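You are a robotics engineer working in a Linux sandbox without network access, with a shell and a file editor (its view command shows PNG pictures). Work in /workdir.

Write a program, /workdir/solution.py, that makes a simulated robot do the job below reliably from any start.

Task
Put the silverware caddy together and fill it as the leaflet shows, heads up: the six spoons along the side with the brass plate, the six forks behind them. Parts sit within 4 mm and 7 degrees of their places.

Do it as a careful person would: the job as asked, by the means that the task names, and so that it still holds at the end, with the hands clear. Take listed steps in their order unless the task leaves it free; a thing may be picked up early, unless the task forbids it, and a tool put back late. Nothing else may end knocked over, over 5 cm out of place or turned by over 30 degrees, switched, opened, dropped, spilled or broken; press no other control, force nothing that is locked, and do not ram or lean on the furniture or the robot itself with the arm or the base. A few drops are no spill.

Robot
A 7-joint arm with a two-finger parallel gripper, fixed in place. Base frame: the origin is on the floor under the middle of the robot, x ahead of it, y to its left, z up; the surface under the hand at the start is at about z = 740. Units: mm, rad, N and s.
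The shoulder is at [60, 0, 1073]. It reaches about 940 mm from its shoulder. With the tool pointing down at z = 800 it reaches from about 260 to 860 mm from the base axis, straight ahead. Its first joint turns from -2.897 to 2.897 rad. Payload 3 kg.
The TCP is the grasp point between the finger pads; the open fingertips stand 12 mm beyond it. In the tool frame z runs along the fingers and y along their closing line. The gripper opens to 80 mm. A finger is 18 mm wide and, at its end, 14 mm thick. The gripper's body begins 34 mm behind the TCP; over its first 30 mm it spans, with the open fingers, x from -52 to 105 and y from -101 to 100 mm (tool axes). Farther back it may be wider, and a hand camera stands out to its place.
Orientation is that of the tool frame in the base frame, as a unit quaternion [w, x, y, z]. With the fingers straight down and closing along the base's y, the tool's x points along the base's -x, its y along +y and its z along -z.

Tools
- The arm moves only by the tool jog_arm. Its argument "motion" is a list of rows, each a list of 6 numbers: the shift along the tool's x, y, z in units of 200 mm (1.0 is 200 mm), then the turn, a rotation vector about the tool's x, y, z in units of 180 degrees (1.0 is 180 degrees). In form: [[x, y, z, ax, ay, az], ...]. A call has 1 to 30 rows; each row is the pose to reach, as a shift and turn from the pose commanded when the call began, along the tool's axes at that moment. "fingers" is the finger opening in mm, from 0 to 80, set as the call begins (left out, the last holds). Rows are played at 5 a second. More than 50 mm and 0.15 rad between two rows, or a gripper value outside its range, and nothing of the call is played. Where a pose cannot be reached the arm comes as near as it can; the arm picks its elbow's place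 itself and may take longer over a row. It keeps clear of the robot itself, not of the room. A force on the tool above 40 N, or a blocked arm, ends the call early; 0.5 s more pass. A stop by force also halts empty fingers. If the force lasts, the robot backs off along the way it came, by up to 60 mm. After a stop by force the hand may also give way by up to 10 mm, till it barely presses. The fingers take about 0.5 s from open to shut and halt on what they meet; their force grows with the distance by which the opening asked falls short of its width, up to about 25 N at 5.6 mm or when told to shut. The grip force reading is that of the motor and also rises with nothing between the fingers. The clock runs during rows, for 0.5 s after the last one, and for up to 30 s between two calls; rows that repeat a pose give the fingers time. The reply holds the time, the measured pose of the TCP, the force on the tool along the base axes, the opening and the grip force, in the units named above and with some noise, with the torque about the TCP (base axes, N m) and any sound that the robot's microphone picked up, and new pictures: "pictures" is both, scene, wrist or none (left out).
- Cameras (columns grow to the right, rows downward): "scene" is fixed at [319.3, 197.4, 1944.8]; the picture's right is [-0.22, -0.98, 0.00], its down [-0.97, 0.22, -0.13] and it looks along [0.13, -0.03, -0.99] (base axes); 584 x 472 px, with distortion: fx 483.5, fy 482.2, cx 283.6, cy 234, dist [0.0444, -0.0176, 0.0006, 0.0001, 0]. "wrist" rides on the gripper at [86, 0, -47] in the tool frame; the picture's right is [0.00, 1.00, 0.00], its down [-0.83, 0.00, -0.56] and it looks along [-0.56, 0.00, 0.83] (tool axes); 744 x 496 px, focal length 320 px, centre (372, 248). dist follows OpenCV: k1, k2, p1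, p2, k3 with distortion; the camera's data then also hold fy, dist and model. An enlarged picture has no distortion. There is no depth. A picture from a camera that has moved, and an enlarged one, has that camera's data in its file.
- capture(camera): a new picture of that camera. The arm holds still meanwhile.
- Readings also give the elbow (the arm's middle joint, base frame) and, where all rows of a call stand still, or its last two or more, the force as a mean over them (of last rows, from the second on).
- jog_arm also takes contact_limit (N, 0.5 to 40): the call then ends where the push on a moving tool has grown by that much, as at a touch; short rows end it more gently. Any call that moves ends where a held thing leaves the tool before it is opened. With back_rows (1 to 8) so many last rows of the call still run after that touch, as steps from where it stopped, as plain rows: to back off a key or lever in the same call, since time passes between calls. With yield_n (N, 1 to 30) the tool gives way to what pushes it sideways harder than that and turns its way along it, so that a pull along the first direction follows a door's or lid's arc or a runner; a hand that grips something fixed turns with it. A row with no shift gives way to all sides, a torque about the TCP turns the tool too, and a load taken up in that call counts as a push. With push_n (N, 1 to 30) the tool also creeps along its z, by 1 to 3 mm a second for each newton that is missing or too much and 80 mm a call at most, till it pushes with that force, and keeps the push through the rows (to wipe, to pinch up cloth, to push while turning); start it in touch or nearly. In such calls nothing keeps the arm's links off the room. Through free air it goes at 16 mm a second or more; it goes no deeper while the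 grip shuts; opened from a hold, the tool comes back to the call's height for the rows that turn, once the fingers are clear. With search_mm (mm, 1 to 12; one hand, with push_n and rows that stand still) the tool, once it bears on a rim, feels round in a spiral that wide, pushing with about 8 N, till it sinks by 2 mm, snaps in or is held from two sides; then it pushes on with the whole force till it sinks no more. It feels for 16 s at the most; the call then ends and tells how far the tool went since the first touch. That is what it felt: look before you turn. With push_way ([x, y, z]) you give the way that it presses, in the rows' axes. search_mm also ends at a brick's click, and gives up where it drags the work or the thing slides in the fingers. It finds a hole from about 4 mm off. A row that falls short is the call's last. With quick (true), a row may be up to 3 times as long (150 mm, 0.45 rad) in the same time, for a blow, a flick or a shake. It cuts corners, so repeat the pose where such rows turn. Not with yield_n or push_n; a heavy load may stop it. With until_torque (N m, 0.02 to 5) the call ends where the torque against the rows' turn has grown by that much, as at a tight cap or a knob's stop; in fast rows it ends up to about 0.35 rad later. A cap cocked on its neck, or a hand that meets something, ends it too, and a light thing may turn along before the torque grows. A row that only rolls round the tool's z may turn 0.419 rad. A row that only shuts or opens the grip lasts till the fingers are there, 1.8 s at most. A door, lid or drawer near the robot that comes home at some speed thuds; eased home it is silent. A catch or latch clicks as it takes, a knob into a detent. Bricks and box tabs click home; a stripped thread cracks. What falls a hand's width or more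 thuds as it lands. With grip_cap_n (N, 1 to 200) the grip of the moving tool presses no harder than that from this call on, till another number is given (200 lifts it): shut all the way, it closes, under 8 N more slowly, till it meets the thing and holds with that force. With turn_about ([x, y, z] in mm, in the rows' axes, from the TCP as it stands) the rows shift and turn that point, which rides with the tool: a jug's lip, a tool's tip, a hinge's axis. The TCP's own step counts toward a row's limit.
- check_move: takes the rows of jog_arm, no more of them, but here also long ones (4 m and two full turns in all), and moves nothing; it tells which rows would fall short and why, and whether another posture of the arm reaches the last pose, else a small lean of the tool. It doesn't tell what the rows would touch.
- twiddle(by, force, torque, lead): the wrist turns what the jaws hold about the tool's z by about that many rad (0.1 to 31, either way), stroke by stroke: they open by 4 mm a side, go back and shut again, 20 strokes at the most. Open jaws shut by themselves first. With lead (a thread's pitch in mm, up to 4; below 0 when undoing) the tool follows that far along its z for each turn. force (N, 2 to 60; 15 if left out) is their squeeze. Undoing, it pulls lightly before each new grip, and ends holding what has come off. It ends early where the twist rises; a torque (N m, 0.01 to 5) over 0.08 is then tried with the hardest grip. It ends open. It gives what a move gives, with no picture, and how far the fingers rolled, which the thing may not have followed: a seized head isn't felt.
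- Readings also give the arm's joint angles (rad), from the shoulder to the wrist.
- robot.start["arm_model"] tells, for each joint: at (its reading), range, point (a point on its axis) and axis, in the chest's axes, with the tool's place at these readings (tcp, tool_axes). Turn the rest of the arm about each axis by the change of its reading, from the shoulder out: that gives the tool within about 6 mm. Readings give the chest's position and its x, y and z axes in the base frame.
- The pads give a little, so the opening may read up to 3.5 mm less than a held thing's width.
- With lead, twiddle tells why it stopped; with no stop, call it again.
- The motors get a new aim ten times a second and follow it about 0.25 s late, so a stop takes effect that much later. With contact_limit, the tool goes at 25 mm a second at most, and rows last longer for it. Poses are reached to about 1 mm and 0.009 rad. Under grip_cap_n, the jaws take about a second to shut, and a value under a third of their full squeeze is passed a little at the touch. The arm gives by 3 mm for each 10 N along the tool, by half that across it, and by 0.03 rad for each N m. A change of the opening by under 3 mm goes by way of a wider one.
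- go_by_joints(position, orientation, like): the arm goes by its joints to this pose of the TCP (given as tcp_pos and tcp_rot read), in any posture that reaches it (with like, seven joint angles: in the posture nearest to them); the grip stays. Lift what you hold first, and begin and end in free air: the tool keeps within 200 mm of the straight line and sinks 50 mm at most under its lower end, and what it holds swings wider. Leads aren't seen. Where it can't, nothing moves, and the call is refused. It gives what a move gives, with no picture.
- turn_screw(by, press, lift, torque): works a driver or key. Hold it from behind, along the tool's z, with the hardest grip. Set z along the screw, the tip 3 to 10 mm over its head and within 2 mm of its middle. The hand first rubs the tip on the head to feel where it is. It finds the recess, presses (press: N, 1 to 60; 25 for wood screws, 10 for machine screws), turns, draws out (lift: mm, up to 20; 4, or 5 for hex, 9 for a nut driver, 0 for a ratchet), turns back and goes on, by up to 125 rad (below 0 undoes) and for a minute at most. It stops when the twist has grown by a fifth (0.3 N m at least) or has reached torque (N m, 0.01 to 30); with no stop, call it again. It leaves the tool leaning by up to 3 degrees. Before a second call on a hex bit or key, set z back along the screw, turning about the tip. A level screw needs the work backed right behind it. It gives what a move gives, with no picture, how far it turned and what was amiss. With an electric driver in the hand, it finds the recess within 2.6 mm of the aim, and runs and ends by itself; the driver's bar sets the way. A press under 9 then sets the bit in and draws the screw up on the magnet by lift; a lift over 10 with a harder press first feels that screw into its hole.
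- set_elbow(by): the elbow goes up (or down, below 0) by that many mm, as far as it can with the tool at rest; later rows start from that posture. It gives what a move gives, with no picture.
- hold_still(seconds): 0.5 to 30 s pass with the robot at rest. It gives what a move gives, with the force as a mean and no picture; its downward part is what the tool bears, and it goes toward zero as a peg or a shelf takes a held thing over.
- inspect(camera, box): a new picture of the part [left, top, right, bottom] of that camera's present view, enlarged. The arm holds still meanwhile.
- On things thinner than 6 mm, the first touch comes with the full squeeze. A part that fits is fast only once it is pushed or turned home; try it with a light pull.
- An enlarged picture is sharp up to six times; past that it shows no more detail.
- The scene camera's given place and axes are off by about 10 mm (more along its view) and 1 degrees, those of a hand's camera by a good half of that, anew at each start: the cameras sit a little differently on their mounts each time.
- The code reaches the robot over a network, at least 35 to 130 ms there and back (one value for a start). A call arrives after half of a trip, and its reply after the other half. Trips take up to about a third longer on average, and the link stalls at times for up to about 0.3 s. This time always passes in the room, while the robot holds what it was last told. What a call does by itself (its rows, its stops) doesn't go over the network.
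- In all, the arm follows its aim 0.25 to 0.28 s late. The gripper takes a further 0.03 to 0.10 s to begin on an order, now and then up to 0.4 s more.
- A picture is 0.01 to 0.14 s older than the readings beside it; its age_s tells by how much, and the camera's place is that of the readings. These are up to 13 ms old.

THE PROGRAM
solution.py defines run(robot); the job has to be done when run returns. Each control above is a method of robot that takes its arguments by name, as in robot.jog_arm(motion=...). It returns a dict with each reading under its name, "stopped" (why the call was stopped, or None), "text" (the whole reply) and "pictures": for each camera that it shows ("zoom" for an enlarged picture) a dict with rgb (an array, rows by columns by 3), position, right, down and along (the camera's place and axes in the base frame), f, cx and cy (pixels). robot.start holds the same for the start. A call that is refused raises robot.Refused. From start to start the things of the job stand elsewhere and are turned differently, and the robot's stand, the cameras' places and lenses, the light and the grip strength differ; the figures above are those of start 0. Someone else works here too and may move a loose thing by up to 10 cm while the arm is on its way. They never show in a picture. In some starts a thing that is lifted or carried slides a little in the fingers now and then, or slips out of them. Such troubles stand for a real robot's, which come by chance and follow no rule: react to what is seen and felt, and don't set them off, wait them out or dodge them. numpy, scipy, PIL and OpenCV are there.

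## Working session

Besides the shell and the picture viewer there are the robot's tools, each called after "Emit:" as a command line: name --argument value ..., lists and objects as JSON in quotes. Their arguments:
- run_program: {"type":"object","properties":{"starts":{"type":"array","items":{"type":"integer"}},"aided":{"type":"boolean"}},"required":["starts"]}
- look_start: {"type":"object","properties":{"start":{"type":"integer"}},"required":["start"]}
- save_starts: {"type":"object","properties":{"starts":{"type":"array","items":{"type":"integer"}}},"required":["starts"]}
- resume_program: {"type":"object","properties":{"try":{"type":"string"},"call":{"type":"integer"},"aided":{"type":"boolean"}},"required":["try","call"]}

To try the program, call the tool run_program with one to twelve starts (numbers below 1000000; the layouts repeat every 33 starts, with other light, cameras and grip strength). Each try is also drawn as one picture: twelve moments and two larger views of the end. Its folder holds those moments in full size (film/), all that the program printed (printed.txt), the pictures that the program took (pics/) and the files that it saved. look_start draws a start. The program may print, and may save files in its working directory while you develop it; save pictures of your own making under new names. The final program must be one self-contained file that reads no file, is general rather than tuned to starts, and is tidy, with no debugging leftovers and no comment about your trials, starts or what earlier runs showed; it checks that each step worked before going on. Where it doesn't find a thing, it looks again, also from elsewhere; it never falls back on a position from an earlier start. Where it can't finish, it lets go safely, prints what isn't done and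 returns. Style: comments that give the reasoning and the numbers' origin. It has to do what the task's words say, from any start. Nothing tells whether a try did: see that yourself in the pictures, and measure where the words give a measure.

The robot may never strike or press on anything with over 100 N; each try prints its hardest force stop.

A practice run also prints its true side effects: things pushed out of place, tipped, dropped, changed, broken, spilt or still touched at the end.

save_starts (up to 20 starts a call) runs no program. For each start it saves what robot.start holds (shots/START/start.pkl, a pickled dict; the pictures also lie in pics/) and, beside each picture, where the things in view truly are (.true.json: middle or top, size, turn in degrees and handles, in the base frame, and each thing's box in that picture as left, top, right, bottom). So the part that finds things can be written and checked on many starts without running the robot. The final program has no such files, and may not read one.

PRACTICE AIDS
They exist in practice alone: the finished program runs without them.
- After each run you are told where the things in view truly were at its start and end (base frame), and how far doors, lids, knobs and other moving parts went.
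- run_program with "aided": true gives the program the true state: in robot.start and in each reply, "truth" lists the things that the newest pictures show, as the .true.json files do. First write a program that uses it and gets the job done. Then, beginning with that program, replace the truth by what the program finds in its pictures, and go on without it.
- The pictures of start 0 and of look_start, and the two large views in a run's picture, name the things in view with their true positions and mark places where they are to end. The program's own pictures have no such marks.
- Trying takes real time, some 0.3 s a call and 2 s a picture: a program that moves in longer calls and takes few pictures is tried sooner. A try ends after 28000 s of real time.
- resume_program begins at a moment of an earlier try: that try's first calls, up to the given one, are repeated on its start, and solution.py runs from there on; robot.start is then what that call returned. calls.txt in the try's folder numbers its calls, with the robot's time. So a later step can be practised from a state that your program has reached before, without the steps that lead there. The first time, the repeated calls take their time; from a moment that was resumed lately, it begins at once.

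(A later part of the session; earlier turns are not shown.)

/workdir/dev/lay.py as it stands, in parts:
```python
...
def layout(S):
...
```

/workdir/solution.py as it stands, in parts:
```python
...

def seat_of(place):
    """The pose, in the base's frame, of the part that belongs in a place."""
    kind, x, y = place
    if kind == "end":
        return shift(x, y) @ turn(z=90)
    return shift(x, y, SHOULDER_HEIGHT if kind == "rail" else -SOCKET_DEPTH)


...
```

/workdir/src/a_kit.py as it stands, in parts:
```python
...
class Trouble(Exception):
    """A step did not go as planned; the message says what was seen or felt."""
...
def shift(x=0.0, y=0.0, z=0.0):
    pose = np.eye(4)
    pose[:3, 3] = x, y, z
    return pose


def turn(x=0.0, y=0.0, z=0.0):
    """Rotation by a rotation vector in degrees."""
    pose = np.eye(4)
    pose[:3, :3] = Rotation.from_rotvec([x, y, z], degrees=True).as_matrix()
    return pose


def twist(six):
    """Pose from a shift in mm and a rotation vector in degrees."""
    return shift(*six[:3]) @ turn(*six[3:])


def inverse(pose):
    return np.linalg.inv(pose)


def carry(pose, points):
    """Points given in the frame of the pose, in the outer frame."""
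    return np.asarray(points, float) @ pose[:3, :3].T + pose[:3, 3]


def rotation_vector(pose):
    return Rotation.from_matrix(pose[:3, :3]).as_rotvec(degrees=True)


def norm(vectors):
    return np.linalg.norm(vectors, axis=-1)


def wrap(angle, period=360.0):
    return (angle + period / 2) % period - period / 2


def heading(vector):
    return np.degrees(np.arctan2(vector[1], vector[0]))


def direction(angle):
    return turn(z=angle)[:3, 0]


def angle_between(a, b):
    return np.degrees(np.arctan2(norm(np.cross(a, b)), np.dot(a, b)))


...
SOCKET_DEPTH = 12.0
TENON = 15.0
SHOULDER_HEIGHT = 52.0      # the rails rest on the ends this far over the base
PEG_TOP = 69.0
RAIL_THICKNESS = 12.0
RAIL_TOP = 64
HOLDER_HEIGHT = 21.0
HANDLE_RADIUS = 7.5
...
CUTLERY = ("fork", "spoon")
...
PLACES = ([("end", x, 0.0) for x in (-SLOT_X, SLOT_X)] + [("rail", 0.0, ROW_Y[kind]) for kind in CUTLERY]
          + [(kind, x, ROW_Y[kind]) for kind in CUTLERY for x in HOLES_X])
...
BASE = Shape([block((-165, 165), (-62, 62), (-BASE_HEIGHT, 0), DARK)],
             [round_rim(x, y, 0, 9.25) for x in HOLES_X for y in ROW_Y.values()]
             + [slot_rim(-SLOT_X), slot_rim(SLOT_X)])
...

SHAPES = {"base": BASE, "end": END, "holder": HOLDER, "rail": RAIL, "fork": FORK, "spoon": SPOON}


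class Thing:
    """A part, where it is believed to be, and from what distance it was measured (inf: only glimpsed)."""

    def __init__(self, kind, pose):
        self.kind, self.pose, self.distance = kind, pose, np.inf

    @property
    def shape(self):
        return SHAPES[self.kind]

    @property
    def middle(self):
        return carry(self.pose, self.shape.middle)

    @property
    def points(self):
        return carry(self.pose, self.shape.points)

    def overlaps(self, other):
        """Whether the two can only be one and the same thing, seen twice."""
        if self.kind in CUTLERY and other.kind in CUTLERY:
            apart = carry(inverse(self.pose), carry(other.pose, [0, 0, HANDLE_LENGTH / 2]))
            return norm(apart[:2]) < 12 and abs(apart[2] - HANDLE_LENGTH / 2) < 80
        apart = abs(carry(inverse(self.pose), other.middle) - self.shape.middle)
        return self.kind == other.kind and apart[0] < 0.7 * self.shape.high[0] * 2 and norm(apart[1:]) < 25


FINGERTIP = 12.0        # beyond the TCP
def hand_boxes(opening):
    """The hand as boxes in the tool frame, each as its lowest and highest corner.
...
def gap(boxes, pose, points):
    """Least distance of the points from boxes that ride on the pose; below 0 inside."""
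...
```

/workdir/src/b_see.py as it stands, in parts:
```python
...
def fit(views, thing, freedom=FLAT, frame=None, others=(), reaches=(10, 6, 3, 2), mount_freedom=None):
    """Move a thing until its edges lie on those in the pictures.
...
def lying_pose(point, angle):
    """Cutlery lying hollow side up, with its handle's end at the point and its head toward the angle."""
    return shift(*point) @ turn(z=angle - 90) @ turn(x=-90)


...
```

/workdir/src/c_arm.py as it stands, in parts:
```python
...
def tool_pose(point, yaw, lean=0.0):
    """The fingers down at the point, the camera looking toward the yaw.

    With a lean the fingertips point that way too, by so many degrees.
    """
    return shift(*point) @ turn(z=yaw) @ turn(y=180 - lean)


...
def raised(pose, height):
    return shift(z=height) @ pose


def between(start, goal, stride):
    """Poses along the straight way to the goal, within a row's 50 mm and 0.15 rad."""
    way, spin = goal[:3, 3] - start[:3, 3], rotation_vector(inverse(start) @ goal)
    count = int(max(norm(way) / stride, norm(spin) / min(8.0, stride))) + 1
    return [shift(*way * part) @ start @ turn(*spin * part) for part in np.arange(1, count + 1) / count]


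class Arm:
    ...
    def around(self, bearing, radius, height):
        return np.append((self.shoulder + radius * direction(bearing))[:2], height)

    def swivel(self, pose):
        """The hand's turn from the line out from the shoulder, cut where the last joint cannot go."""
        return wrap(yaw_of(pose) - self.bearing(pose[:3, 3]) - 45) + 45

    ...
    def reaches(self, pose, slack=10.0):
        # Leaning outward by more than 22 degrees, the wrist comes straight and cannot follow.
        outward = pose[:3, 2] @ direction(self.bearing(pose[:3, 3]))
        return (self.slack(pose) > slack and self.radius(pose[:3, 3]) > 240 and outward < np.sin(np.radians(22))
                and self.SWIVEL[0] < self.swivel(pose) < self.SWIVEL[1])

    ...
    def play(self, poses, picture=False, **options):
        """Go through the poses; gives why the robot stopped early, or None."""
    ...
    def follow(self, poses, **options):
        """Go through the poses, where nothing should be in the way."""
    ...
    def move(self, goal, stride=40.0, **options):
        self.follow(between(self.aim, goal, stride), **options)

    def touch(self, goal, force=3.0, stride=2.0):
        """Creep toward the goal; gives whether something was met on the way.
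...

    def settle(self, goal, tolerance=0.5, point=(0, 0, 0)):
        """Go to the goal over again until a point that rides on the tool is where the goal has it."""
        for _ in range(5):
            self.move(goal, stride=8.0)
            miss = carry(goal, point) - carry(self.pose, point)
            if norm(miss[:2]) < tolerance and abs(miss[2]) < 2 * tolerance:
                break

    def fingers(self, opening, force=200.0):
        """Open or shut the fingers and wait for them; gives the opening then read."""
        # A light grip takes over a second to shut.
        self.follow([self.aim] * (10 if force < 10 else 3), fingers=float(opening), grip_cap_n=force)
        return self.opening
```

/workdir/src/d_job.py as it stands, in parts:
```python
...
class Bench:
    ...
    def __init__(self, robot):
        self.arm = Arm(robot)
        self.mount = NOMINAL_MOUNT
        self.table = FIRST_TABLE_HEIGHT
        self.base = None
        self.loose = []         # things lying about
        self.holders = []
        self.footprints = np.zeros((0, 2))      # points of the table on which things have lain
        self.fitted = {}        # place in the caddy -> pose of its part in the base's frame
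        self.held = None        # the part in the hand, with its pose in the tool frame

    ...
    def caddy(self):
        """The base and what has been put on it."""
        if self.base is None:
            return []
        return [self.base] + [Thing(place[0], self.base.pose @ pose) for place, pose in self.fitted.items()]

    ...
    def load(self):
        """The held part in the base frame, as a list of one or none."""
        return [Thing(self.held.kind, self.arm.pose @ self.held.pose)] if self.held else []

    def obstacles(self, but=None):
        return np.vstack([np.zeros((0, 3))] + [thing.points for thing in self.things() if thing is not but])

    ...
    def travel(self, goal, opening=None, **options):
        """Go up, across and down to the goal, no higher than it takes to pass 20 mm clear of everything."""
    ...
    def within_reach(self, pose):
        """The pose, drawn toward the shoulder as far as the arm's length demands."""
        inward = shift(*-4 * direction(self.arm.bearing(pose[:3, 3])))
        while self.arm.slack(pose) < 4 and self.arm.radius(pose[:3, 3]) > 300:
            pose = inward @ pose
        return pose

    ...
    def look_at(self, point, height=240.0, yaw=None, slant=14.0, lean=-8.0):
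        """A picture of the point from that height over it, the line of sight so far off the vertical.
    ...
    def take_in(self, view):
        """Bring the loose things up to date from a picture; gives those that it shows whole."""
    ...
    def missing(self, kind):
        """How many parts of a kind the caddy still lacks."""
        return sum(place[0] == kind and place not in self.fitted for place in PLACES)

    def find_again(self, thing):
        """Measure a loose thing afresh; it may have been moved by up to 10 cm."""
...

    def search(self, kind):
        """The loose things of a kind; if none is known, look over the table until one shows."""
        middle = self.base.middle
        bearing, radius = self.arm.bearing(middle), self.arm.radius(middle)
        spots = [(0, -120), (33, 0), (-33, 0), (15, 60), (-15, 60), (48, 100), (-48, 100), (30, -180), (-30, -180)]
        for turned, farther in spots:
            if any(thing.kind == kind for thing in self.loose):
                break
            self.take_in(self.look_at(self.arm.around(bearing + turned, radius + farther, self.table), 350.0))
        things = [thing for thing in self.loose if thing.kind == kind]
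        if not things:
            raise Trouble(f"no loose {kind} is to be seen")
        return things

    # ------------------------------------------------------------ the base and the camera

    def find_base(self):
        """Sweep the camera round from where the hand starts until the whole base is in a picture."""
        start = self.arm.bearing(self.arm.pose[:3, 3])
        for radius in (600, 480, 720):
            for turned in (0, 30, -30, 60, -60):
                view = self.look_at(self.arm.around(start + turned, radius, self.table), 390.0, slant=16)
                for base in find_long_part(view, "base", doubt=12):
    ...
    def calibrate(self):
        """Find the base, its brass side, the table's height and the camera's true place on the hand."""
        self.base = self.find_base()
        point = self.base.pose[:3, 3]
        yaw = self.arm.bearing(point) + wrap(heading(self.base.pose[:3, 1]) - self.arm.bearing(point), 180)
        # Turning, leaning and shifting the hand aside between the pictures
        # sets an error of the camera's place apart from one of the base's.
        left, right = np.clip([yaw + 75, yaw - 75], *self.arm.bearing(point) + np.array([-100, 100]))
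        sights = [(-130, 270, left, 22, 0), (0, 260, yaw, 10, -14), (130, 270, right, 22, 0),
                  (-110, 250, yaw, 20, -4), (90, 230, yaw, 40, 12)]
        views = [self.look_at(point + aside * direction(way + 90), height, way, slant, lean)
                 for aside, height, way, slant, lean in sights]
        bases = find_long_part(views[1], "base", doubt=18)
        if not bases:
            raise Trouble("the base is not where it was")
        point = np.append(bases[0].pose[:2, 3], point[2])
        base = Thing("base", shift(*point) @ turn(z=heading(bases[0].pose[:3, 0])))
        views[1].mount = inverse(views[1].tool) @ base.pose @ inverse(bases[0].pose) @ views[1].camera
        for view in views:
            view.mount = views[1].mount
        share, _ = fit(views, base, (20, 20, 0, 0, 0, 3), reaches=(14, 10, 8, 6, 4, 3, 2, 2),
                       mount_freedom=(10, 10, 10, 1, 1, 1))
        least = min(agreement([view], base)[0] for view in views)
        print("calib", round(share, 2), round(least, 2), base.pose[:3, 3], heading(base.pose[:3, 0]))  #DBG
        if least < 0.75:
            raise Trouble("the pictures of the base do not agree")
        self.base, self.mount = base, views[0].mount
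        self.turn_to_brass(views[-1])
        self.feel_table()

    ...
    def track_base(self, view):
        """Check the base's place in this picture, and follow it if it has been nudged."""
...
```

```bash
cd /workdir && cat > src/e_hands.py <<'EOF'


# ---------------------------------------------------------------- handling

def low_grip(x, yaw, lean=0.0):
    """The tool's pose for a part lying along x on a table at z = 0.

    With their lowest corner 1.5 mm over the table, the fingers still have half their pads on the part.
    """
    angle = np.radians(lean)
    return tool_pose([x, 0, 1.5 + FINGERTIP * np.cos(angle) + 9 * abs(np.sin(angle))], yaw, lean)


class Hands(Bench):
    """Taking, carrying and letting go, the same for every kind of part."""

    def __init__(self, robot):
        super().__init__(robot)
        self.way_back = []      # poses of the tool that return the held part to where it was

    def room(self, poses, opening, but=None):
        """The hand's least distance from other things at these poses; -inf if one is out of reach."""
        if not all(self.arm.reaches(pose) for pose in poses):
            return -np.inf
        boxes, points = hand_boxes(opening), self.obstacles(but)
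        return min(gap(boxes, pose, points) for pose in poses)

    def grasp(self, thing, grip, opening, width, force=200.0):
        """Take a thing of that width; the grip is the tool's pose in the thing's frame."""
        arm = self.arm
        goal = thing.pose @ grip
        over = thing.points[:, 2].max() + FINGERTIP + 6 - goal[2, 3]
        self.travel(raised(goal, over + 20), opening)
        arm.settle(raised(goal, over), 0.7)
        if arm.touch(goal, stride=3.0) and arm.pose[2, 3] > goal[2, 3] + 2:
            raise Trouble(f"the fingers met something on their way round the {thing.kind}")
        read = arm.fingers(0, force)
        print("grasp", thing.kind, read, carry(inverse(arm.pose), goal[:3, 3]))  #DBG
        # The pads give, so the opening reads up to 3.5 mm too little.
        if not width - 4.5 < read < width + 2.5:
            raise Trouble(f"the fingers shut to {read:.0f} mm, not on a {thing.kind}")
        # The pads centre the thing and turn it square to them.
        x, _, z = carry(inverse(arm.pose), goal[:3, 3])
        self.held = Thing(thing.kind, shift(x, 0, z) @ inverse(grip))
        self.way_back = [arm.pose]
        self.loose = [other for other in self.loose if other is not thing]

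    def release(self, rise=30.0):
        """Open the fingers by 4 mm a side and draw them straight up."""
        self.held = None
        self.arm.fingers(min(self.arm.opening + 8, 80))
        self.arm.move(self.within_reach(raised(self.arm.aim, rise)), stride=15.0)

    def set_down(self, path):
        """Lower the held part onto the table at the first pose, go on through the others and let go."""
        self.travel(raised(path[0], 30))
        self.arm.touch(raised(path[0], -0.5), stride=3.0)
        if len(path) > 1:
            self.arm.follow(between(self.arm.aim, path[0], 5.0) + path[1:])
        thing = Thing(self.held.kind, self.arm.pose @ self.held.pose)
        self.loose.append(thing)
        self.release()
        return thing

    def measure_held(self, view):
        """Correct where the held part sits in the hand; it can slide and swing between the pads."""
        thing, = self.load()
        share, count = fit([view], thing, (3, 0.5, 3, 0.5, 5, 0.3), view.tool, reaches=(20, 14, 10, 6, 4, 3, 2))
        change = inverse(view.tool) @ thing.pose @ inverse(self.held.pose)
        print("held", share, count, change[:3, 3], rotation_vector(change), carry(change, self.held.pose[:3, 3]) - self.held.pose[:3, 3])  #DBG
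        if share < 0.6:
            raise Trouble(f"the {thing.kind} is not in the hand as it was taken")
        if thing.kind not in CUTLERY:
            # Flat pads on flat faces leave no other freedom, and the grip
            # itself is better known than this measure's 3 mm or 2 degrees.
            motion = np.append(change[:3, 3], rotation_vector(change)) * [1, 0, 1, 0, 1, 0]
            change = twist(motion * (abs(motion) > [3.5, 0, 3.5, 0, 2, 0]).any())
        self.held.pose = change @ self.held.pose

    def bring_over(self, seat, height):
        """Carry the held part over its seat on the base; gives the tool's pose with the part seated."""
        def seated():
            return self.base.pose @ seat @ inverse(self.held.pose)

        self.travel(raised(seated(), height), picture=True)
        view = self.view(self.arm.reading["pictures"]["wrist"])
        self.measure_held(view)
        self.track_base(view)
        return seated()

    def press_home(self, goal, depth):
        """Lower the held part by the depth of its joint, feeling for the way in if it lands on a rim."""
        arm = self.arm
        arm.settle(raised(goal, depth + 4), 0.5, self.held.pose[:3, 3])
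        # 7 N slides a part down a chamfer and does not yet drag the base.
        arm.touch(raised(goal, -5), 7.0)
        print("stop", self.held.kind, arm.pose[:3, 3] - goal[:3, 3], arm.reading["torque"])  #DBG
        if arm.pose[2, 3] > goal[2, 3] + 2.5:
            arm.feel_for_hole()
            print("search", arm.pose[:3, 3] - goal[:3, 3])  #DBG
        if arm.pose[2, 3] > goal[2, 3] + 2.5:
            raise Trouble(f"the {self.held.kind} stops {arm.pose[2, 3] - goal[2, 3]:.0f} mm short of its seat")

    def recover(self):
        """After any trouble, get back to an empty hand in free air."""
        arm = self.arm
        if self.held and arm.opening < 3:
            # It has fallen; somewhere under the hand is the place to look first.
            kind, point = self.held.kind, np.append(arm.pose[:2, 3], self.table)
            self.held = None
            self.loose.append(Thing(kind, shift(*point) @ (LYING if kind in CUTLERY else np.eye(4))))
        if self.held:
            try:
                arm.move(self.within_reach(raised(arm.aim, 25)), stride=8.0)
                self.set_down(self.way_back)
            except Trouble:
                if arm.opening < 3:
                    return self.recover()
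                raise
        else:
            self.release(40)
EOF
cat > src/f_job.py <<'EOF'


# ---------------------------------------------------------------- the job

# A head is pinched across its edges this far from the handle's end, where it
# is that wide. 3 N lets the piece swing under its own weight until it is
# steeper than 60 degrees, yet carries it; from about 10 N a head springs out.
PINCH = {"fork": 164.0, "spoon": 157.5}
HEAD_WIDTH = {"fork": 23.5, "spoon": 35.0}
LIGHT_GRIP = 3.0
STEEPEST_SWING = 50.0

SOCKET_TO_RAIL = SOCKET_DEPTH + SHOULDER_HEIGHT + RAIL_THICKNESS


def seat_of(place):
    """The pose, in the base's frame, of the part that belongs in a place."""
    kind, x, y = place
    if kind == "end":
        return shift(x, y) @ turn(z=90)
    return shift(x, y, SHOULDER_HEIGHT if kind == "rail" else -SOCKET_DEPTH)


def pinch_grip(kind, side, swing):
    """The tool's pose in the frame of a piece that has swung by so many degrees between the fingers.

    The camera is on the side of the handle (1) or of the head (-1).
    """
    pinch = shift(z=PINCH[kind])
    return pinch @ turn(x=-swing) @ inverse(pinch) @ inverse(LYING) @ low_grip(PINCH[kind], 90 - 90 * side)


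def raising(piece, side, swing, steps):
    """Tool poses from the pinch on a lying piece's head until it stands upright on its handle's end.

    The table bears the handle, so the piece swings between the fingers as
    its head is lifted and the hand leans. Once it is too steep for that, hand
    and piece turn on as one.
    """
    heel = shift(0, HANDLE_RADIUS - 3, 3)       # the centre of the rounded edge that it rolls on
    return [piece.pose @ heel @ turn(x=angle) @ inverse(heel)
            @ pinch_grip(piece.kind, side, swing * min(angle / STEEPEST_SWING, 1))
            for angle in np.append(np.linspace(0, STEEPEST_SWING, steps), np.linspace(STEEPEST_SWING, 90, steps // 2 + 1)[1:])]


class Job(Hands):
    """The steps of the leaflet."""

    def fetch(self, place, awkward=lambda thing: False):
        """Choose a loose part for the place, the handiest and nearest, and measure it afresh."""
        kind, point = place[0], carry(self.base.pose, seat_of(place)[:3, 3])
        while True:
            things = self.search(kind)
            thing = self.find_again(min(things, key=lambda thing: (awkward(thing), norm(thing.middle - point))))
            # From afar a fork may have passed for a spoon.
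            if thing.kind == kind:
                return thing

    def choose(self, thing, place, grips, opening, penalty=lambda grip: 0.0):
        """The grip, and the way round in its seat, that leave the hand the most room at both ends of the trip."""
        def merit(option):
            grip, seat = option
            poses = [thing.pose @ grip, self.base.pose @ seat @ grip]
            room = self.room(poses + [raised(pose, 50) for pose in poses], opening, thing)
            # More than 5 mm of room is no better; then the hand should turn little.
            return min(room, 5) - penalty(grip) - sum(abs(self.arm.swivel(pose) - 20) for pose in poses) / 500

        best = max(itertools.product(grips, [seat_of(place) @ turn(z=way) for way in (0, 180)]), key=merit)
        print("choose", merit(best), best[0][:3, 3], self.arm.swivel(thing.pose @ best[0]), self.arm.swivel(self.base.pose @ best[1] @ best[0]))  #DBG
        if merit(best) < -3:
            raise Trouble(f"there is no room for the hand at the {thing.kind}")
        return best

    def fit_end(self, place):
        end = self.fetch(place)
        # 90 mm up the tree, its tip stays 5 mm short of the gripper's body.
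        grip, seat = self.choose(end, place, [tool_pose([0, 0, 90], yaw) for yaw in (0, 180)], 40)
        self.grasp(end, grip, 40, 12)
        self.holders.append(Thing("holder", end.pose))
        self.arm.move(raised(self.arm.aim, TENON + 12), stride=6.0)
        self.press_home(self.bring_over(seat, TENON + 25), TENON)
        self.release(50)
        self.confirm(place)

    def fit_rail(self, place):
        rail = self.fetch(place)
        # Off the middle the hand keeps clear of the ends, but the rail's weight then twists at the grip.
        grips = [low_grip(x, yaw) for x in range(-99, 100, 11) for yaw in (0, 180)]
        grip, seat = self.choose(rail, place, grips, 42, lambda grip: abs(grip[0, 3]) / 50)
        self.grasp(rail, grip, 42, 30)
        self.arm.move(raised(self.arm.aim, 30), stride=10.0)
        depth = PEG_TOP - SHOULDER_HEIGHT
        self.press_home(self.bring_over(seat, depth + 20), depth)
        self.release(50)
        self.confirm(place)

    def confirm(self, place):
        """See that a part is in its place."""
        thing = Thing(place[0], self.base.pose @ seat_of(place))
        view = self.look_at(thing.middle, 260.0, None, 28, 0)
        before = thing.pose  #DBG
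        share, count = fit([view], thing, (1, 1, 0, 0, 0, 0.3), others=self.caddy(), reaches=(3, 2))
        print("confirm", place, share, count, (thing.pose - before)[:3, 3])  #DBG
        self.fitted.append(place)

    # ------------------------------------------------------------ cutlery

    def way_to_raise(self, place):
        """The camera's side and the swing between the fingers with which the arm reaches this place best.

        The hollow side of the head ends up facing the camera if that is on
        the handle's side, and away from it if not. A swing of other than 90
        degrees leaves the hand leaning, which can add to its reach.
        """
        def slack(way):
            seated = self.base.pose @ seat_of(place) @ pinch_grip(place[0], *way)
            poses = [raised(seated, height) for height in (0, SOCKET_TO_RAIL + 20)]
            return min(self.arm.slack(pose) if self.arm.reaches(pose, -np.inf) else -np.inf for pose in poses)

        return max([(1, 78), (1, 71), (1, 90), (-1, 90), (-1, 98)], key=lambda way: min(slack(way), 25))

    def can_raise(self, piece, way, clearance=2.0, but=None):
        poses = raising(piece, *way, steps=4)
        return self.room(poses + [raised(poses[0], 40)], HEAD_WIDTH[piece.kind] + 6, but or piece) > clearance

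    def handle_grip(self, piece):
        """The best grip on a lying piece's handle, and the room that it leaves the fingers.

        Upright at the centre of mass is best; leaning, and nearer to the
        handle's end, the hand reaches farther. The camera would touch the
        table at a lean of 22 degrees.
        """
        options = []
        for along, yaw, lean in itertools.product((80, 50, 20), (0, 180), (0, 10, 20, -15, -30)):
            grip = inverse(LYING) @ low_grip(along, yaw, lean)
            pose = piece.pose @ grip
            room = self.room([pose, raised(pose, 40)], 24, piece)
            cost = abs(lean) / 30 + (80 - along) / 60 + abs(self.arm.swivel(pose)) / 200
            options.append((2 * min(room, 2.5) - cost, grip, room))
        return max(options, key=lambda option: option[0])[1:]

    def free_spot(self, piece, grip, way):
        """The nearest pose on the table at which a piece could be laid with this grip and raised at ease."""
        arm = self.arm
        # The table's edges are not known, but all between the things that have lain on it is table.
        edges = ConvexHull(self.footprints).equations
        base_bearing, base_radius = arm.bearing(self.base.middle), arm.radius(self.base.middle)

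        def on_table(pose):
            tips = carry(pose, [[0, 0, 0], [0, 0, piece.shape.high[2]]])
            # Behind the base stands the leaflet.
            behind = any(arm.radius(tip) > base_radius and abs(wrap(arm.bearing(tip) - base_bearing)) < 25 for tip in tips)
            return not behind and (tips[:, :2] @ edges[:, :2].T + edges[:, 2]).max() < 0

        turned = heading(piece.pose[:3, 2])
        spots = [lying_pose(arm.around(base_bearing + aside, radius, piece.pose[2, 3]), turned + swung)
                 for aside in np.arange(-70, 70, 2) for radius in range(280, 700, 20) for swung in range(-90, 91, 30)]
        spots = [Thing(piece.kind, pose) for pose in spots if on_table(pose)]
        spots.sort(key=lambda spot: norm(spot.middle - piece.middle) + angle_between(spot.pose[:3, 2], piece.pose[:3, 2]))
        outline, points = np.array([[piece.shape.low, piece.shape.high]]), self.obstacles(piece)
        for spot in spots:
            if (gap(outline, spot.pose, points) > 12 and self.can_raise(spot, way, 8.0, piece)
                    and self.room([spot.pose @ grip], 24, piece) > 6):
                return spot.pose
        raise Trouble(f"there is no free spot for the {piece.kind}")

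    def lay_out(self, piece, way):
        """Take a piece by its handle to where there is room to pinch its head."""
        grip, room = self.handle_grip(piece)
        if room < 0:
            raise Trouble(f"there is no room for the hand at the {piece.kind}")
        spot = self.free_spot(piece, grip, way)
        print("lay out", piece.middle, "to", carry(spot, piece.shape.middle), heading(spot[:3, 2]), "grip", grip[:3, 3], room)  #DBG
        self.grasp(piece, grip, 24, 2 * HANDLE_RADIUS)
        self.arm.move(raised(self.arm.aim, 25), stride=10.0)
        return self.find_again(self.set_down([spot @ inverse(self.held.pose)]))

    def stand_piece(self, place):
        arm, kind = self.arm, place[0]
        way = self.way_to_raise(place)
        piece = self.fetch(place, lambda thing: 0 if self.can_raise(thing, way) else 1 + (self.handle_grip(thing)[1] < 2))
        print("way", way, piece.middle)  #DBG
        if not self.can_raise(piece, way):
            piece = self.lay_out(piece, way)
        path = raising(piece, *way, steps=14)
        self.grasp(piece, pinch_grip(kind, way[0], 0), HEAD_WIDTH[kind] + 6, HEAD_WIDTH[kind], LIGHT_GRIP)
        arm.follow(path + [path[-1], raised(path[-1], 10)])
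        self.held.pose, self.way_back = inverse(pinch_grip(kind, *way)), path[::-1]
        goal = self.bring_over(seat_of(place), SOCKET_TO_RAIL + 20)
        # The fingers do not fit between the heads, so beside a neighbour the
        # piece is let go short of its seat and the rail guides it the rest of the way.
        short = next(rise for rise in range(1, 50, 2) if self.room([raised(goal, rise)], arm.opening + 8) > 3)
        arm.settle(raised(goal, SOCKET_TO_RAIL + 5), 0.7, self.held.pose[:3, 3])
        touched = arm.touch(raised(goal, short), 2.0, 3.0)
        print("in", short, touched, arm.pose[:3, 3] - goal[:3, 3], arm.reading["contact_force"])  #DBG
        if touched and arm.pose[2, 3] > goal[2, 3] + short + 6:
            raise Trouble(f"the {kind} does not go into its hole")
        self.release(45)
        self.fitted.append(place)
EOF
python3 - <<'EOF'
p='/workdir/src/a_kit.py'; s=open(p).read()
s=s.replace('RAIL_TOP = 64\n','')
s=s.replace('''SHAPES = {''','''# A piece on a table at z = 0, hollow side up, its head toward x.
LYING = shift(z=HANDLE_RADIUS) @ turn(z=-90) @ turn(x=-90)

SHAPES = {''')
a=open('/workdir/src/f_job.py').read()
i=a.index('def seat_of('); j=a.index('def pinch_grip(')
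s=s.replace('class Thing:',a[i:j]+'class Thing:')
open('/workdir/src/f_job.py','w').write(a[:i]+a[j:])
open(p,'w').write(s)
p='/workdir/src/c_arm.py'; s=open(p).read()
s=s.replace('''        # Leaning outward by more than 22 degrees, the wrist comes straight and cannot follow.
        outward = pose[:3, 2] @ direction(self.bearing(pose[:3, 3]))
        return (self.slack(pose) > slack and self.radius(pose[:3, 3]) > 240 and outward < np.sin(np.radians(22))
''','''        # Leaning outward by over 22 degrees, the wrist comes straight unless the arm is stretched out.
        straight = pose[:3, 2] @ direction(self.bearing(pose[:3, 3])) > np.sin(np.radians(22)) and self.slack(pose) > 50
        return (self.slack(pose) > slack and self.radius(pose[:3, 3]) > 240 and not straight
''')
s=s.replace('''    def settle(''','''    def feel_for_hole(self):
        """Let the robot press the held part on a rim and feel round until it sinks."""
        self.play([self.aim] * 5, push_n=8.0, search_mm=4.0)
        self.aim = self.pose

    def settle(''')
open(p,'w').write(s)
p='/workdir/src/d_job.py'; s=open(p).read()
s=s.replace("self.fitted = {}        # place in the caddy -> pose of its part in the base's frame","self.fitted = []        # the places of the caddy that have their part")
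s=s.replace("[Thing(place[0], self.base.pose @ pose) for place, pose in self.fitted.items()]","[Thing(place[0], self.base.pose @ seat_of(place)) for place in self.fitted]")
a=s.index('    def search('); b=s.index('    # ------------------------------------------------------------ the base and the camera')
s=s[:a]+'''    def search(self, kind):
        """The loose things of a kind, after looking over the table for as many as are needed to go on."""
        def known():
            return [thing for thing in self.loose if thing.kind == kind]

        # Before the first piece of cutlery is laid out, all of its kind have to be known as obstacles.
        needed = 6 if kind in CUTLERY and self.missing(kind) == 6 else 1
        bearing, radius = self.arm.bearing(self.base.middle), self.arm.radius(self.base.middle)
        spots = [self.arm.around(bearing + turned, radius + farther, self.table) for turned, farther in
                 ((0, -140), (30, -40), (-30, -40), (48, 60), (-48, 60), (15, 80), (-15, 80), (35, -200), (-35, -200))]
        while spots and len(known()) < needed:
            if known():
                spots.sort(key=lambda spot: min(norm(spot - thing.middle) for thing in known()))
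            self.take_in(self.look_at(spots.pop(0), 340.0))
        if not known() and kind in CUTLERY:
            for piece in [thing for thing in self.loose if thing.kind in CUTLERY and thing.distance > 300]:
                self.take_in(self.look_at(piece.middle, 200.0))
        if not known():
            raise Trouble(f"no loose {kind} is to be seen")
        return known()

'''+s[b:]
s=s.replace('''        self.base, self.mount = base, views[0].mount
''','''        self.base, self.mount = base, views[0].mount
        self.footprints = carry(base.pose, BASE.corners)[:, :2]
''')
open(p,'w').write(s)
EOF
cat > dev/sim.py <<'EOF'
__name__='x'
exec(open('/workdir/dev/lay.py').read())
_p=print
for S in map(int,sys.argv[1:]):
    j=layout(S); out=[]; t0=time.time()
    print=lambda *a:None
    for place in PLACES:
        k=place[0]; point=carry(j.base.pose,seat_of(place)[:3,3]); th=[t for t in j.loose if t.kind==k]
        if not th: break
        try:
            if k in ('end','rail'):
                t=min(th,key=lambda t:norm(t.middle-point))
                g,s=j.choose(t,place,[tool_pose([0,0,90],y) for y in (0,180)],40) if k=='end' else j.choose(t,place,[low_grip(x,y) for x in range(-99,100,11) for y in (0,180)],42,lambda g:abs(g[0,3])/50)
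                out.append('%s%d/%.0f'%(k[0],g[0,3],j.room([t.pose@g,j.base.pose@s@g],42,t)))
                if k=='end': j.holders.append(Thing('holder',t.pose))
            else:
                way=j.way_to_raise(place); t=min(th,key=lambda t:(0 if j.can_raise(t,way) else 1+(j.handle_grip(t)[1]<2),norm(t.middle-point)))
                o='%s%s'%(k[0],way if way!=(1,78) else '')
                if not j.can_raise(t,way):
                    g,room=j.handle_grip(t); sp=j.free_spot(t,g,way); o+='>%.0f,%.0f'%(norm(Thing(k,sp).middle-t.middle),angle_between(sp[:3,2],t.pose[:3,2]))+('' if abs(g[2,3]-80)<1 and room>2 else '(z%.0f r%.1f)'%(g[2,3],room))
                goal=j.base.pose@seat_of(place)@pinch_grip(k,*way)
                o+=':%d'%next((r for r in range(1,50,2) if j.room([raised(goal,r)],HEAD_WIDTH[k]+8)>3),-1); out.append(o)
        except Trouble as e: out.append('FAIL '+str(e))
        j.loose.remove(t); j.fitted.append(place)
    _p(S,'%.0fs'%(time.time()-t0),' '.join(out))
EOF
(python3 dev/sim.py 0 1 2 3 4 5 > /tmp/a.txt 2>&1 & python3 dev/sim.py 6 7 8 9 10 11 > /tmp/b.txt 2>&1; wait); cat /tmp/a.txt /tmp/b.txt
```

```text
0 36s e0/73 e0/78 r-88/6 r-55/6 FAIL there is no free spot for the fork FAIL there is no free spot for the fork f>16,0:17 f:17 f>56,0:17 f>198,0(z20 rinf):17 s>80,0:1 s>17,0:35 s>22,0:35 s>29,0:35 s:35
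1 24s e0/32 e0/78 r-55/6 r-55/6 f:1 f:17 f:17 f>13,0:17 f:17 f>85,0:17 s>121,90(z50 r15.4):1 s>40,30:35 s>18,0:35 s>34,0:35 s:35
2 27s e0/33 e0/78 r-44/6 r-11/9 f>46,30:1 f>67,30:17 f>53,30:17 f>69,30:17 f>55,30:17 f>130,30:17 s>39,30:1 s>41,0:35 s>18,0:35 s>61,0:35 s>78,0:35
3 28s e0/78 e0/78 r-55/6 r-66/5 f:1 f>12,0:17 f>20,0:17 f>46,0:17 f>95,0:17 f>133,30:17 s>78,60:1 s>42,30:35 s>18,0:35 s>25,0:35 s:35
4 26s e0/78 e0/78 r-44/5 r-22/6 f:1 f:17 f>20,0:17 f>10,0:17 f:17 f>107,0:17 s>319,90:1 s>41,30:35 s>20,0:35 s>30,0:35 s:35
5 26s e0/49 e0/78 r-55/6 r-11/7 f:1 f>36,30:17 f>31,0:17 f>69,0:17 f>46,30:17 f>119,30:17 s>99,60:1 s>41,30:35 s>26,0:35 s>71,0:35 s>74,0:35
6 26s e0/32 e0/78 r88/6 r0/5 f:1 f>18,30:17 f>21,0:17 f:17 f>65,0:17 f>130,0(z50 rinf):17 s>29,0:1 s>16,0:35 s>17,0:35 s>32,0:35 s:35
7 32s e0/78 e0/78 r-77/6 r-66/5 FAIL there is no free spot for the fork f>105,60:17 f>55,30:17 f>67,30:17 f>57,30:17 f>135,60:17 s>560,30:1 s>43,30:35 s>28,0:35 s>74,0:35 s>76,0:35
8 33s e0/65 e0/78 r-55/6 r-66/6 FAIL there is no free spot for the fork f>56,30:17 f>31,0:17 f>42,0:17 f>72,30:17 f>170,0:17 s>484,60:1 s>48,30:35 s>25,0:35 s>71,0:35 s>46,30:35
9 28s e0/78 e0/78 r-22/6 r-55/6 f:1 f>33,30:17 f>15,0:17 f:17 f>13,0:17 f>133,0:17 s>414,90:1 s>24,0:35 s>12,0:35 s>35,0:35 s:35
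10 23s e0/41 e0/78 r-11/5 r0/8 f:1 f>13,0:17 f>19,0:17 f:17 f>61,0:17 f>124,0(z20 rinf):17 s>34,0:1 s>18,0:35 s>20,0:35 s>34,0:35 s:35
11 24s e0/78 e0/78 r-33/6 r44/8 f(-1, 90):1 f:17 f>143,0:17 f>22,0:17 f:17 f>45,0:17 s(-1, 90)>54,30:1 s>17,0:35 s>14,0:35 s>39,0:35 s:35
```

```bash
cd /workdir && wc -l src/* dev/* 2>/dev/null | tail -40 && cat src/a_kit.py
```

```text
    415 src/b_see.py
    162 src/c_arm.py
    272 src/d_job.py
    121 src/e_hands.py
    191 src/f_job.py
      6 dev/build.sh
     88 dev/cues.pkl
     12 dev/e1.py
      7 dev/e2.py
     14 dev/e3.py
     21 dev/e4.py
     29 dev/lay.py
     14 dev/list.py
    207 dev/m.png
   8760 dev/m1.png
     22 dev/m2.py
     16 dev/m3.py
     94 dev/meas.py
     12 dev/mont.py
      3 dev/mounts.pkl
     34 dev/off.py
   9389 dev/scenes.png
      7 dev/show.py
     25 dev/sim.py
     16 dev/t1.py
     10 dev/t2.py
     17 dev/t3.py
     38 dev/t4.py
     13 dev/t5.py
     16 dev/t6.py
      6 dev/t7.py
     24 dev/t8.py
     13 dev/t9.py
     49 dev/wrap.py
     12 dev/x1.py
     23 dev/x2.py
     31 dev/x3.py
     36 dev/x4.py
     43 dev/xlib.py
  20553 total
"""Build the silverware caddy and fill it, in the order of the leaflet.

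The hand camera is first calibrated on the caddy's base. Then the two ends go
into the slots, the two rails onto the pegs, the forks into the row away from
the brass plate and the spoons into the row beside it. A piece of cutlery lies
flat but has to go in upright, so it is pinched lightly by the edges of its
head and raised with its handle's end resting on the table: it swings down
between the fingers and can be lowered into its hole from above.

Every part is looked for afresh before it is gripped, measured in the hand
before it is fitted, and looked at in its place afterwards.

Lengths are in mm. Poses are 4 x 4 matrices in the robot's base frame.
"""

import itertools

import cv2
import numpy as np
from scipy.ndimage import map_coordinates
from scipy.spatial import ConvexHull
from scipy.spatial.transform import Rotation

UP = np.array([0.0, 0.0, 1.0])


class Trouble(Exception):
    """A step did not go as planned; the message says what was seen or felt."""


# ---------------------------------------------------------------- poses

def shift(x=0.0, y=0.0, z=0.0):
    pose = np.eye(4)
    pose[:3, 3] = x, y, z
    return pose


def turn(x=0.0, y=0.0, z=0.0):
    """Rotation by a rotation vector in degrees."""
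    pose = np.eye(4)
    pose[:3, :3] = Rotation.from_rotvec([x, y, z], degrees=True).as_matrix()
    return pose


def twist(six):
    """Pose from a shift in mm and a rotation vector in degrees."""
    return shift(*six[:3]) @ turn(*six[3:])


def inverse(pose):
    return np.linalg.inv(pose)


def carry(pose, points):
    """Points given in the frame of the pose, in the outer frame."""
    return np.asarray(points, float) @ pose[:3, :3].T + pose[:3, 3]


def rotation_vector(pose):
    return Rotation.from_matrix(pose[:3, :3]).as_rotvec(degrees=True)


def norm(vectors):
    return np.linalg.norm(vectors, axis=-1)


def wrap(angle, period=360.0):
    return (angle + period / 2) % period - period / 2


def heading(vector):
    return np.degrees(np.arctan2(vector[1], vector[0]))


def direction(angle):
    return turn(z=angle)[:3, 0]


def angle_between(a, b):
    return np.degrees(np.arctan2(norm(np.cross(a, b)), np.dot(a, b)))


def placed_at(pose, point):
    """The same orientation at another point."""
    return shift(*(point - pose[:3, 3])) @ pose


# ---------------------------------------------------------------- the kit
# All sizes were measured on the parts in enlarged, rectified pictures.

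# Weights on red, green and blue that make a surface stand out from its
# surroundings. They are used on differences across an edge, so that neither
# the brightness nor the colour cast of a camera matters.
RED = np.array([1.0, -1.0, 0.0])
GREEN = np.array([-1.0, 1.0, 0.0])
WOOD = np.array([1.0, 0.0, -1.0])
DARK = np.array([-1.0, -1.0, -1.0]) / 3
PINE = np.array([GREEN, DARK / 3])      # either will do: at a glancing angle the green paint is just dark


class Solid:
    """A convex lump of a part: its faces, and points along its edges."""

    def __init__(self, corners, colour=None, spacing=3.0):
        corners = np.array(corners, float)
        hull = ConvexHull(corners)
        self.colour = colour
        self.corners = corners[hull.vertices]
        self.faces = np.unique(hull.equations.round(4), axis=0)
        rows = []
        for face, neighbours in enumerate(hull.neighbors):
            for k, other in enumerate(neighbours):
                first, second = hull.equations[[face, other], :3]
                if other < face or first @ second > 0.9999:
                    continue
                a, b = corners[np.delete(hull.simplices[face], k)]
                count = int(np.ceil(norm(b - a) / spacing))
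                for part in (np.arange(count) + 0.5) / count:
                    rows.append([a + part * (b - a), (b - a) / norm(b - a), first, second])
        self.points, self.tangents, self.first, self.second = np.array(rows).transpose(1, 0, 2)

    def entry(self, eye, points, margin=0.0):
        """Where rays from the eye enter the solid: 1 at their point, inf for a miss."""
        room = margin - (self.faces[:, :3] @ eye + self.faces[:, 3])
        rate = (points - eye) @ self.faces[:, :3].T
        crossing = room / np.where(abs(rate) < 1e-9, 1e-9, rate)
        enter = np.where(rate < 0, crossing, 0.0).max(1)
        leave = np.where(rate < 0, np.inf, crossing).min(1)
        return np.where(enter < leave, enter, np.inf)


class Shape:
    """A part: convex solids, and the rims of the holes in its top face."""

    def __init__(self, solids, rims=()):
        self.solids = solids
        self.corners = np.vstack([solid.corners for solid in solids])
        self.points = np.vstack([self.corners] + [solid.points for solid in solids])
        self.low, self.high = self.corners.min(0), self.corners.max(0)
        self.middle = (self.low + self.high) / 2
        self.rims = np.vstack(rims) if rims else np.zeros((0, 2, 3))


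def block(xs, ys, zs, colour=None):
    return Solid(list(itertools.product(xs, ys, zs)), colour)


def lathe(profile, colour=None, x=0.0, sides=20):
    """A round solid along z, from pairs of radius and height."""
    ring = [direction(angle) for angle in np.arange(sides) * 360 / sides]
    return Solid([r * way + [x, 0, z] for r, z in profile for way in ring], colour)


def plate(outline, faces, colour=None):
    """A flat solid, from pairs of half width and height, between two values of y."""
    return Solid([(side * x, y, z) for x, z in outline for side in (-1, 1) for y in faces], colour)


def round_rim(x, y, z, radius):
    angles = np.arange(20) * 18
    return np.array([[radius * direction(a) + [x, y, z], direction(a + 90)] for a in angles])


def slot_rim(x):
    long = [[[x + side * 6.5, y, 0], [0, 1, 0]] for side in (-1, 1) for y in range(-15, 16, 3)]
    short = [[[x + dx, side * 18.5, 0], [1, 0, 0]] for side in (-1, 1) for dx in (-3, 0, 3)]
    return np.array(long + short, float)


HOLES_X = (-110.0, -66.0, -22.0, 22.0, 66.0, 110.0)   # along the base, 44 apart
ROW_Y = {"spoon": -34.0, "fork": 34.0}                # the brass plate is on the side of -y
SLOT_X = 147.0
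BASE_HEIGHT = 26.0
SOCKET_DEPTH = 12.0
TENON = 15.0
SHOULDER_HEIGHT = 52.0      # the rails rest on the ends this far over the base
PEG_TOP = 69.0
RAIL_THICKNESS = 12.0
HOLDER_HEIGHT = 21.0
HANDLE_RADIUS = 7.5
HANDLE_LENGTH = 96.0
CUTLERY = ("fork", "spoon")

# Each part's kind, x and y on the base, in the order of the leaflet.
PLACES = ([("end", x, 0.0) for x in (-SLOT_X, SLOT_X)] + [("rail", 0.0, ROW_Y[kind]) for kind in CUTLERY]
          + [(kind, x, ROW_Y[kind]) for kind in CUTLERY for x in HOLES_X])

# Origin in the middle of the top face.
BASE = Shape([block((-165, 165), (-62, 62), (-BASE_HEIGHT, 0), DARK)],
             [round_rim(x, y, 0, 9.25) for x in HOLES_X for y in ROW_Y.values()]
             + [slot_rim(-SLOT_X), slot_rim(SLOT_X)])

# Origin in the middle of the body's underside, x along its width.
END = Shape([plate([(55.7, 0), (55.7, 12), (48.5, SHOULDER_HEIGHT)], (-6, 6), PINE),
             plate([(17.3, SHOULDER_HEIGHT), (7.7, 73.5)], (-6, 6), PINE),
             plate([(13.8, 73.5), (5, 94.5)], (-6, 6), PINE),
             plate([(9.5, 94.5), (0.2, 119)], (-6, 6), PINE),
             block((-18, 18), (-6, 6), (-TENON, 0))]
            + [lathe([(4, SHOULDER_HEIGHT), (4, PEG_TOP)], x=y, sides=10) for y in ROW_Y.values()])

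# The wooden block that an end stands in at first, in the frame of that end.
HOLDER = Shape([block((-40, 40), (-31, 31), (-HOLDER_HEIGHT, 0))])

# Origin in the middle of the underside, x along its length.
RAIL = Shape([block((-160, 160), (-15, 15), (0, RAIL_THICKNESS), WOOD)],
             [round_rim(x, 0, RAIL_THICKNESS, 9.25) for x in HOLES_X]
             + [round_rim(x, 0, RAIL_THICKNESS, 5) for x in (-SLOT_X, SLOT_X)])

# Origin at the handle's end, z toward the head, the hollow side toward -y.
HANDLE = lathe([(4.5, 0), (6.7, 1.2), (HANDLE_RADIUS, 3.5), (HANDLE_RADIUS, HANDLE_LENGTH)], RED)
STEM = [HANDLE, lathe([(7.5, HANDLE_LENGTH), (5, 108)], sides=10), plate([(3.5, 108), (3.5, 133)], (-2, 2))]
FORK = Shape(STEM + [plate([(4, 133), (12, 145), (12, 153), (10.5, 190)], (-4, 3))])
SPOON = Shape(STEM + [plate([(17.5 * np.sin(a), 157.5 - 27.5 * np.cos(a))
                             for a in np.radians(np.arange(10, 171, 20))], (-4, 2))])

# A piece on a table at z = 0, hollow side up, its head toward x.
LYING = shift(z=HANDLE_RADIUS) @ turn(z=-90) @ turn(x=-90)

SHAPES = {"base": BASE, "end": END, "holder": HOLDER, "rail": RAIL, "fork": FORK, "spoon": SPOON}


def seat_of(place):
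    """The pose, in the base's frame, of the part that belongs in a place."""
    kind, x, y = place
    if kind == "end":
        return shift(x, y) @ turn(z=90)
    return shift(x, y, SHOULDER_HEIGHT if kind == "rail" else -SOCKET_DEPTH)


class Thing:
    """A part, where it is believed to be, and from what distance it was measured (inf: only glimpsed)."""

    def __init__(self, kind, pose):
        self.kind, self.pose, self.distance = kind, pose, np.inf

    @property
    def shape(self):
        return SHAPES[self.kind]

    @property
    def middle(self):
        return carry(self.pose, self.shape.middle)

    @property
    def points(self):
        return carry(self.pose, self.shape.points)

    def overlaps(self, other):
        """Whether the two can only be one and the same thing, seen twice."""
        if self.kind in CUTLERY and other.kind in CUTLERY:
            apart = carry(inverse(self.pose), carry(other.pose, [0, 0, HANDLE_LENGTH / 2]))
            return norm(apart[:2]) < 12 and abs(apart[2] - HANDLE_LENGTH / 2) < 80
        apart = abs(carry(inverse(self.pose), other.middle) - self.shape.middle)
        return self.kind == other.kind and apart[0] < 0.7 * self.shape.high[0] * 2 and norm(apart[1:]) < 25


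FINGERTIP = 12.0        # beyond the TCP


def hand_boxes(opening):
    """The hand as boxes in the tool frame, each as its lowest and highest corner.

    Fingertips, body width and camera reach are the robot's data. The fingers
    thicken from 14 to 27 mm toward the body, which is 64 mm deep but for a
    narrow middle; both were read from pictures of the hand.
    """
    boxes = [[(-33, -101, -100), (33, 101, -34)],
             [(-52, -20, -100), (105, 20, -34)],
             [(-75, -75, -200), (75, 75, -100)]]
    inner = opening / 2
    for half, thick, top, tip in ((9, 14, -7, 12), (10, 20, -15, -7), (11, 27, -34, -15)):
        boxes += [[(-half, inner, top), (half, inner + thick, tip)],
                  [(-half, -inner - thick, top), (half, -inner, tip)]]
    return np.array(boxes, float)


def gap(boxes, pose, points):
    """Least distance of the points from boxes that ride on the pose; below 0 inside."""
    local = carry(inverse(pose), points)
    local = local[norm(local) < 330]
    if not len(local):
        return np.inf
    outside = np.maximum(boxes[:, None, 0] - local, local - boxes[:, None, 1])
    return float((norm(np.maximum(outside, 0)) + np.minimum(outside.max(2), 0)).min())
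```

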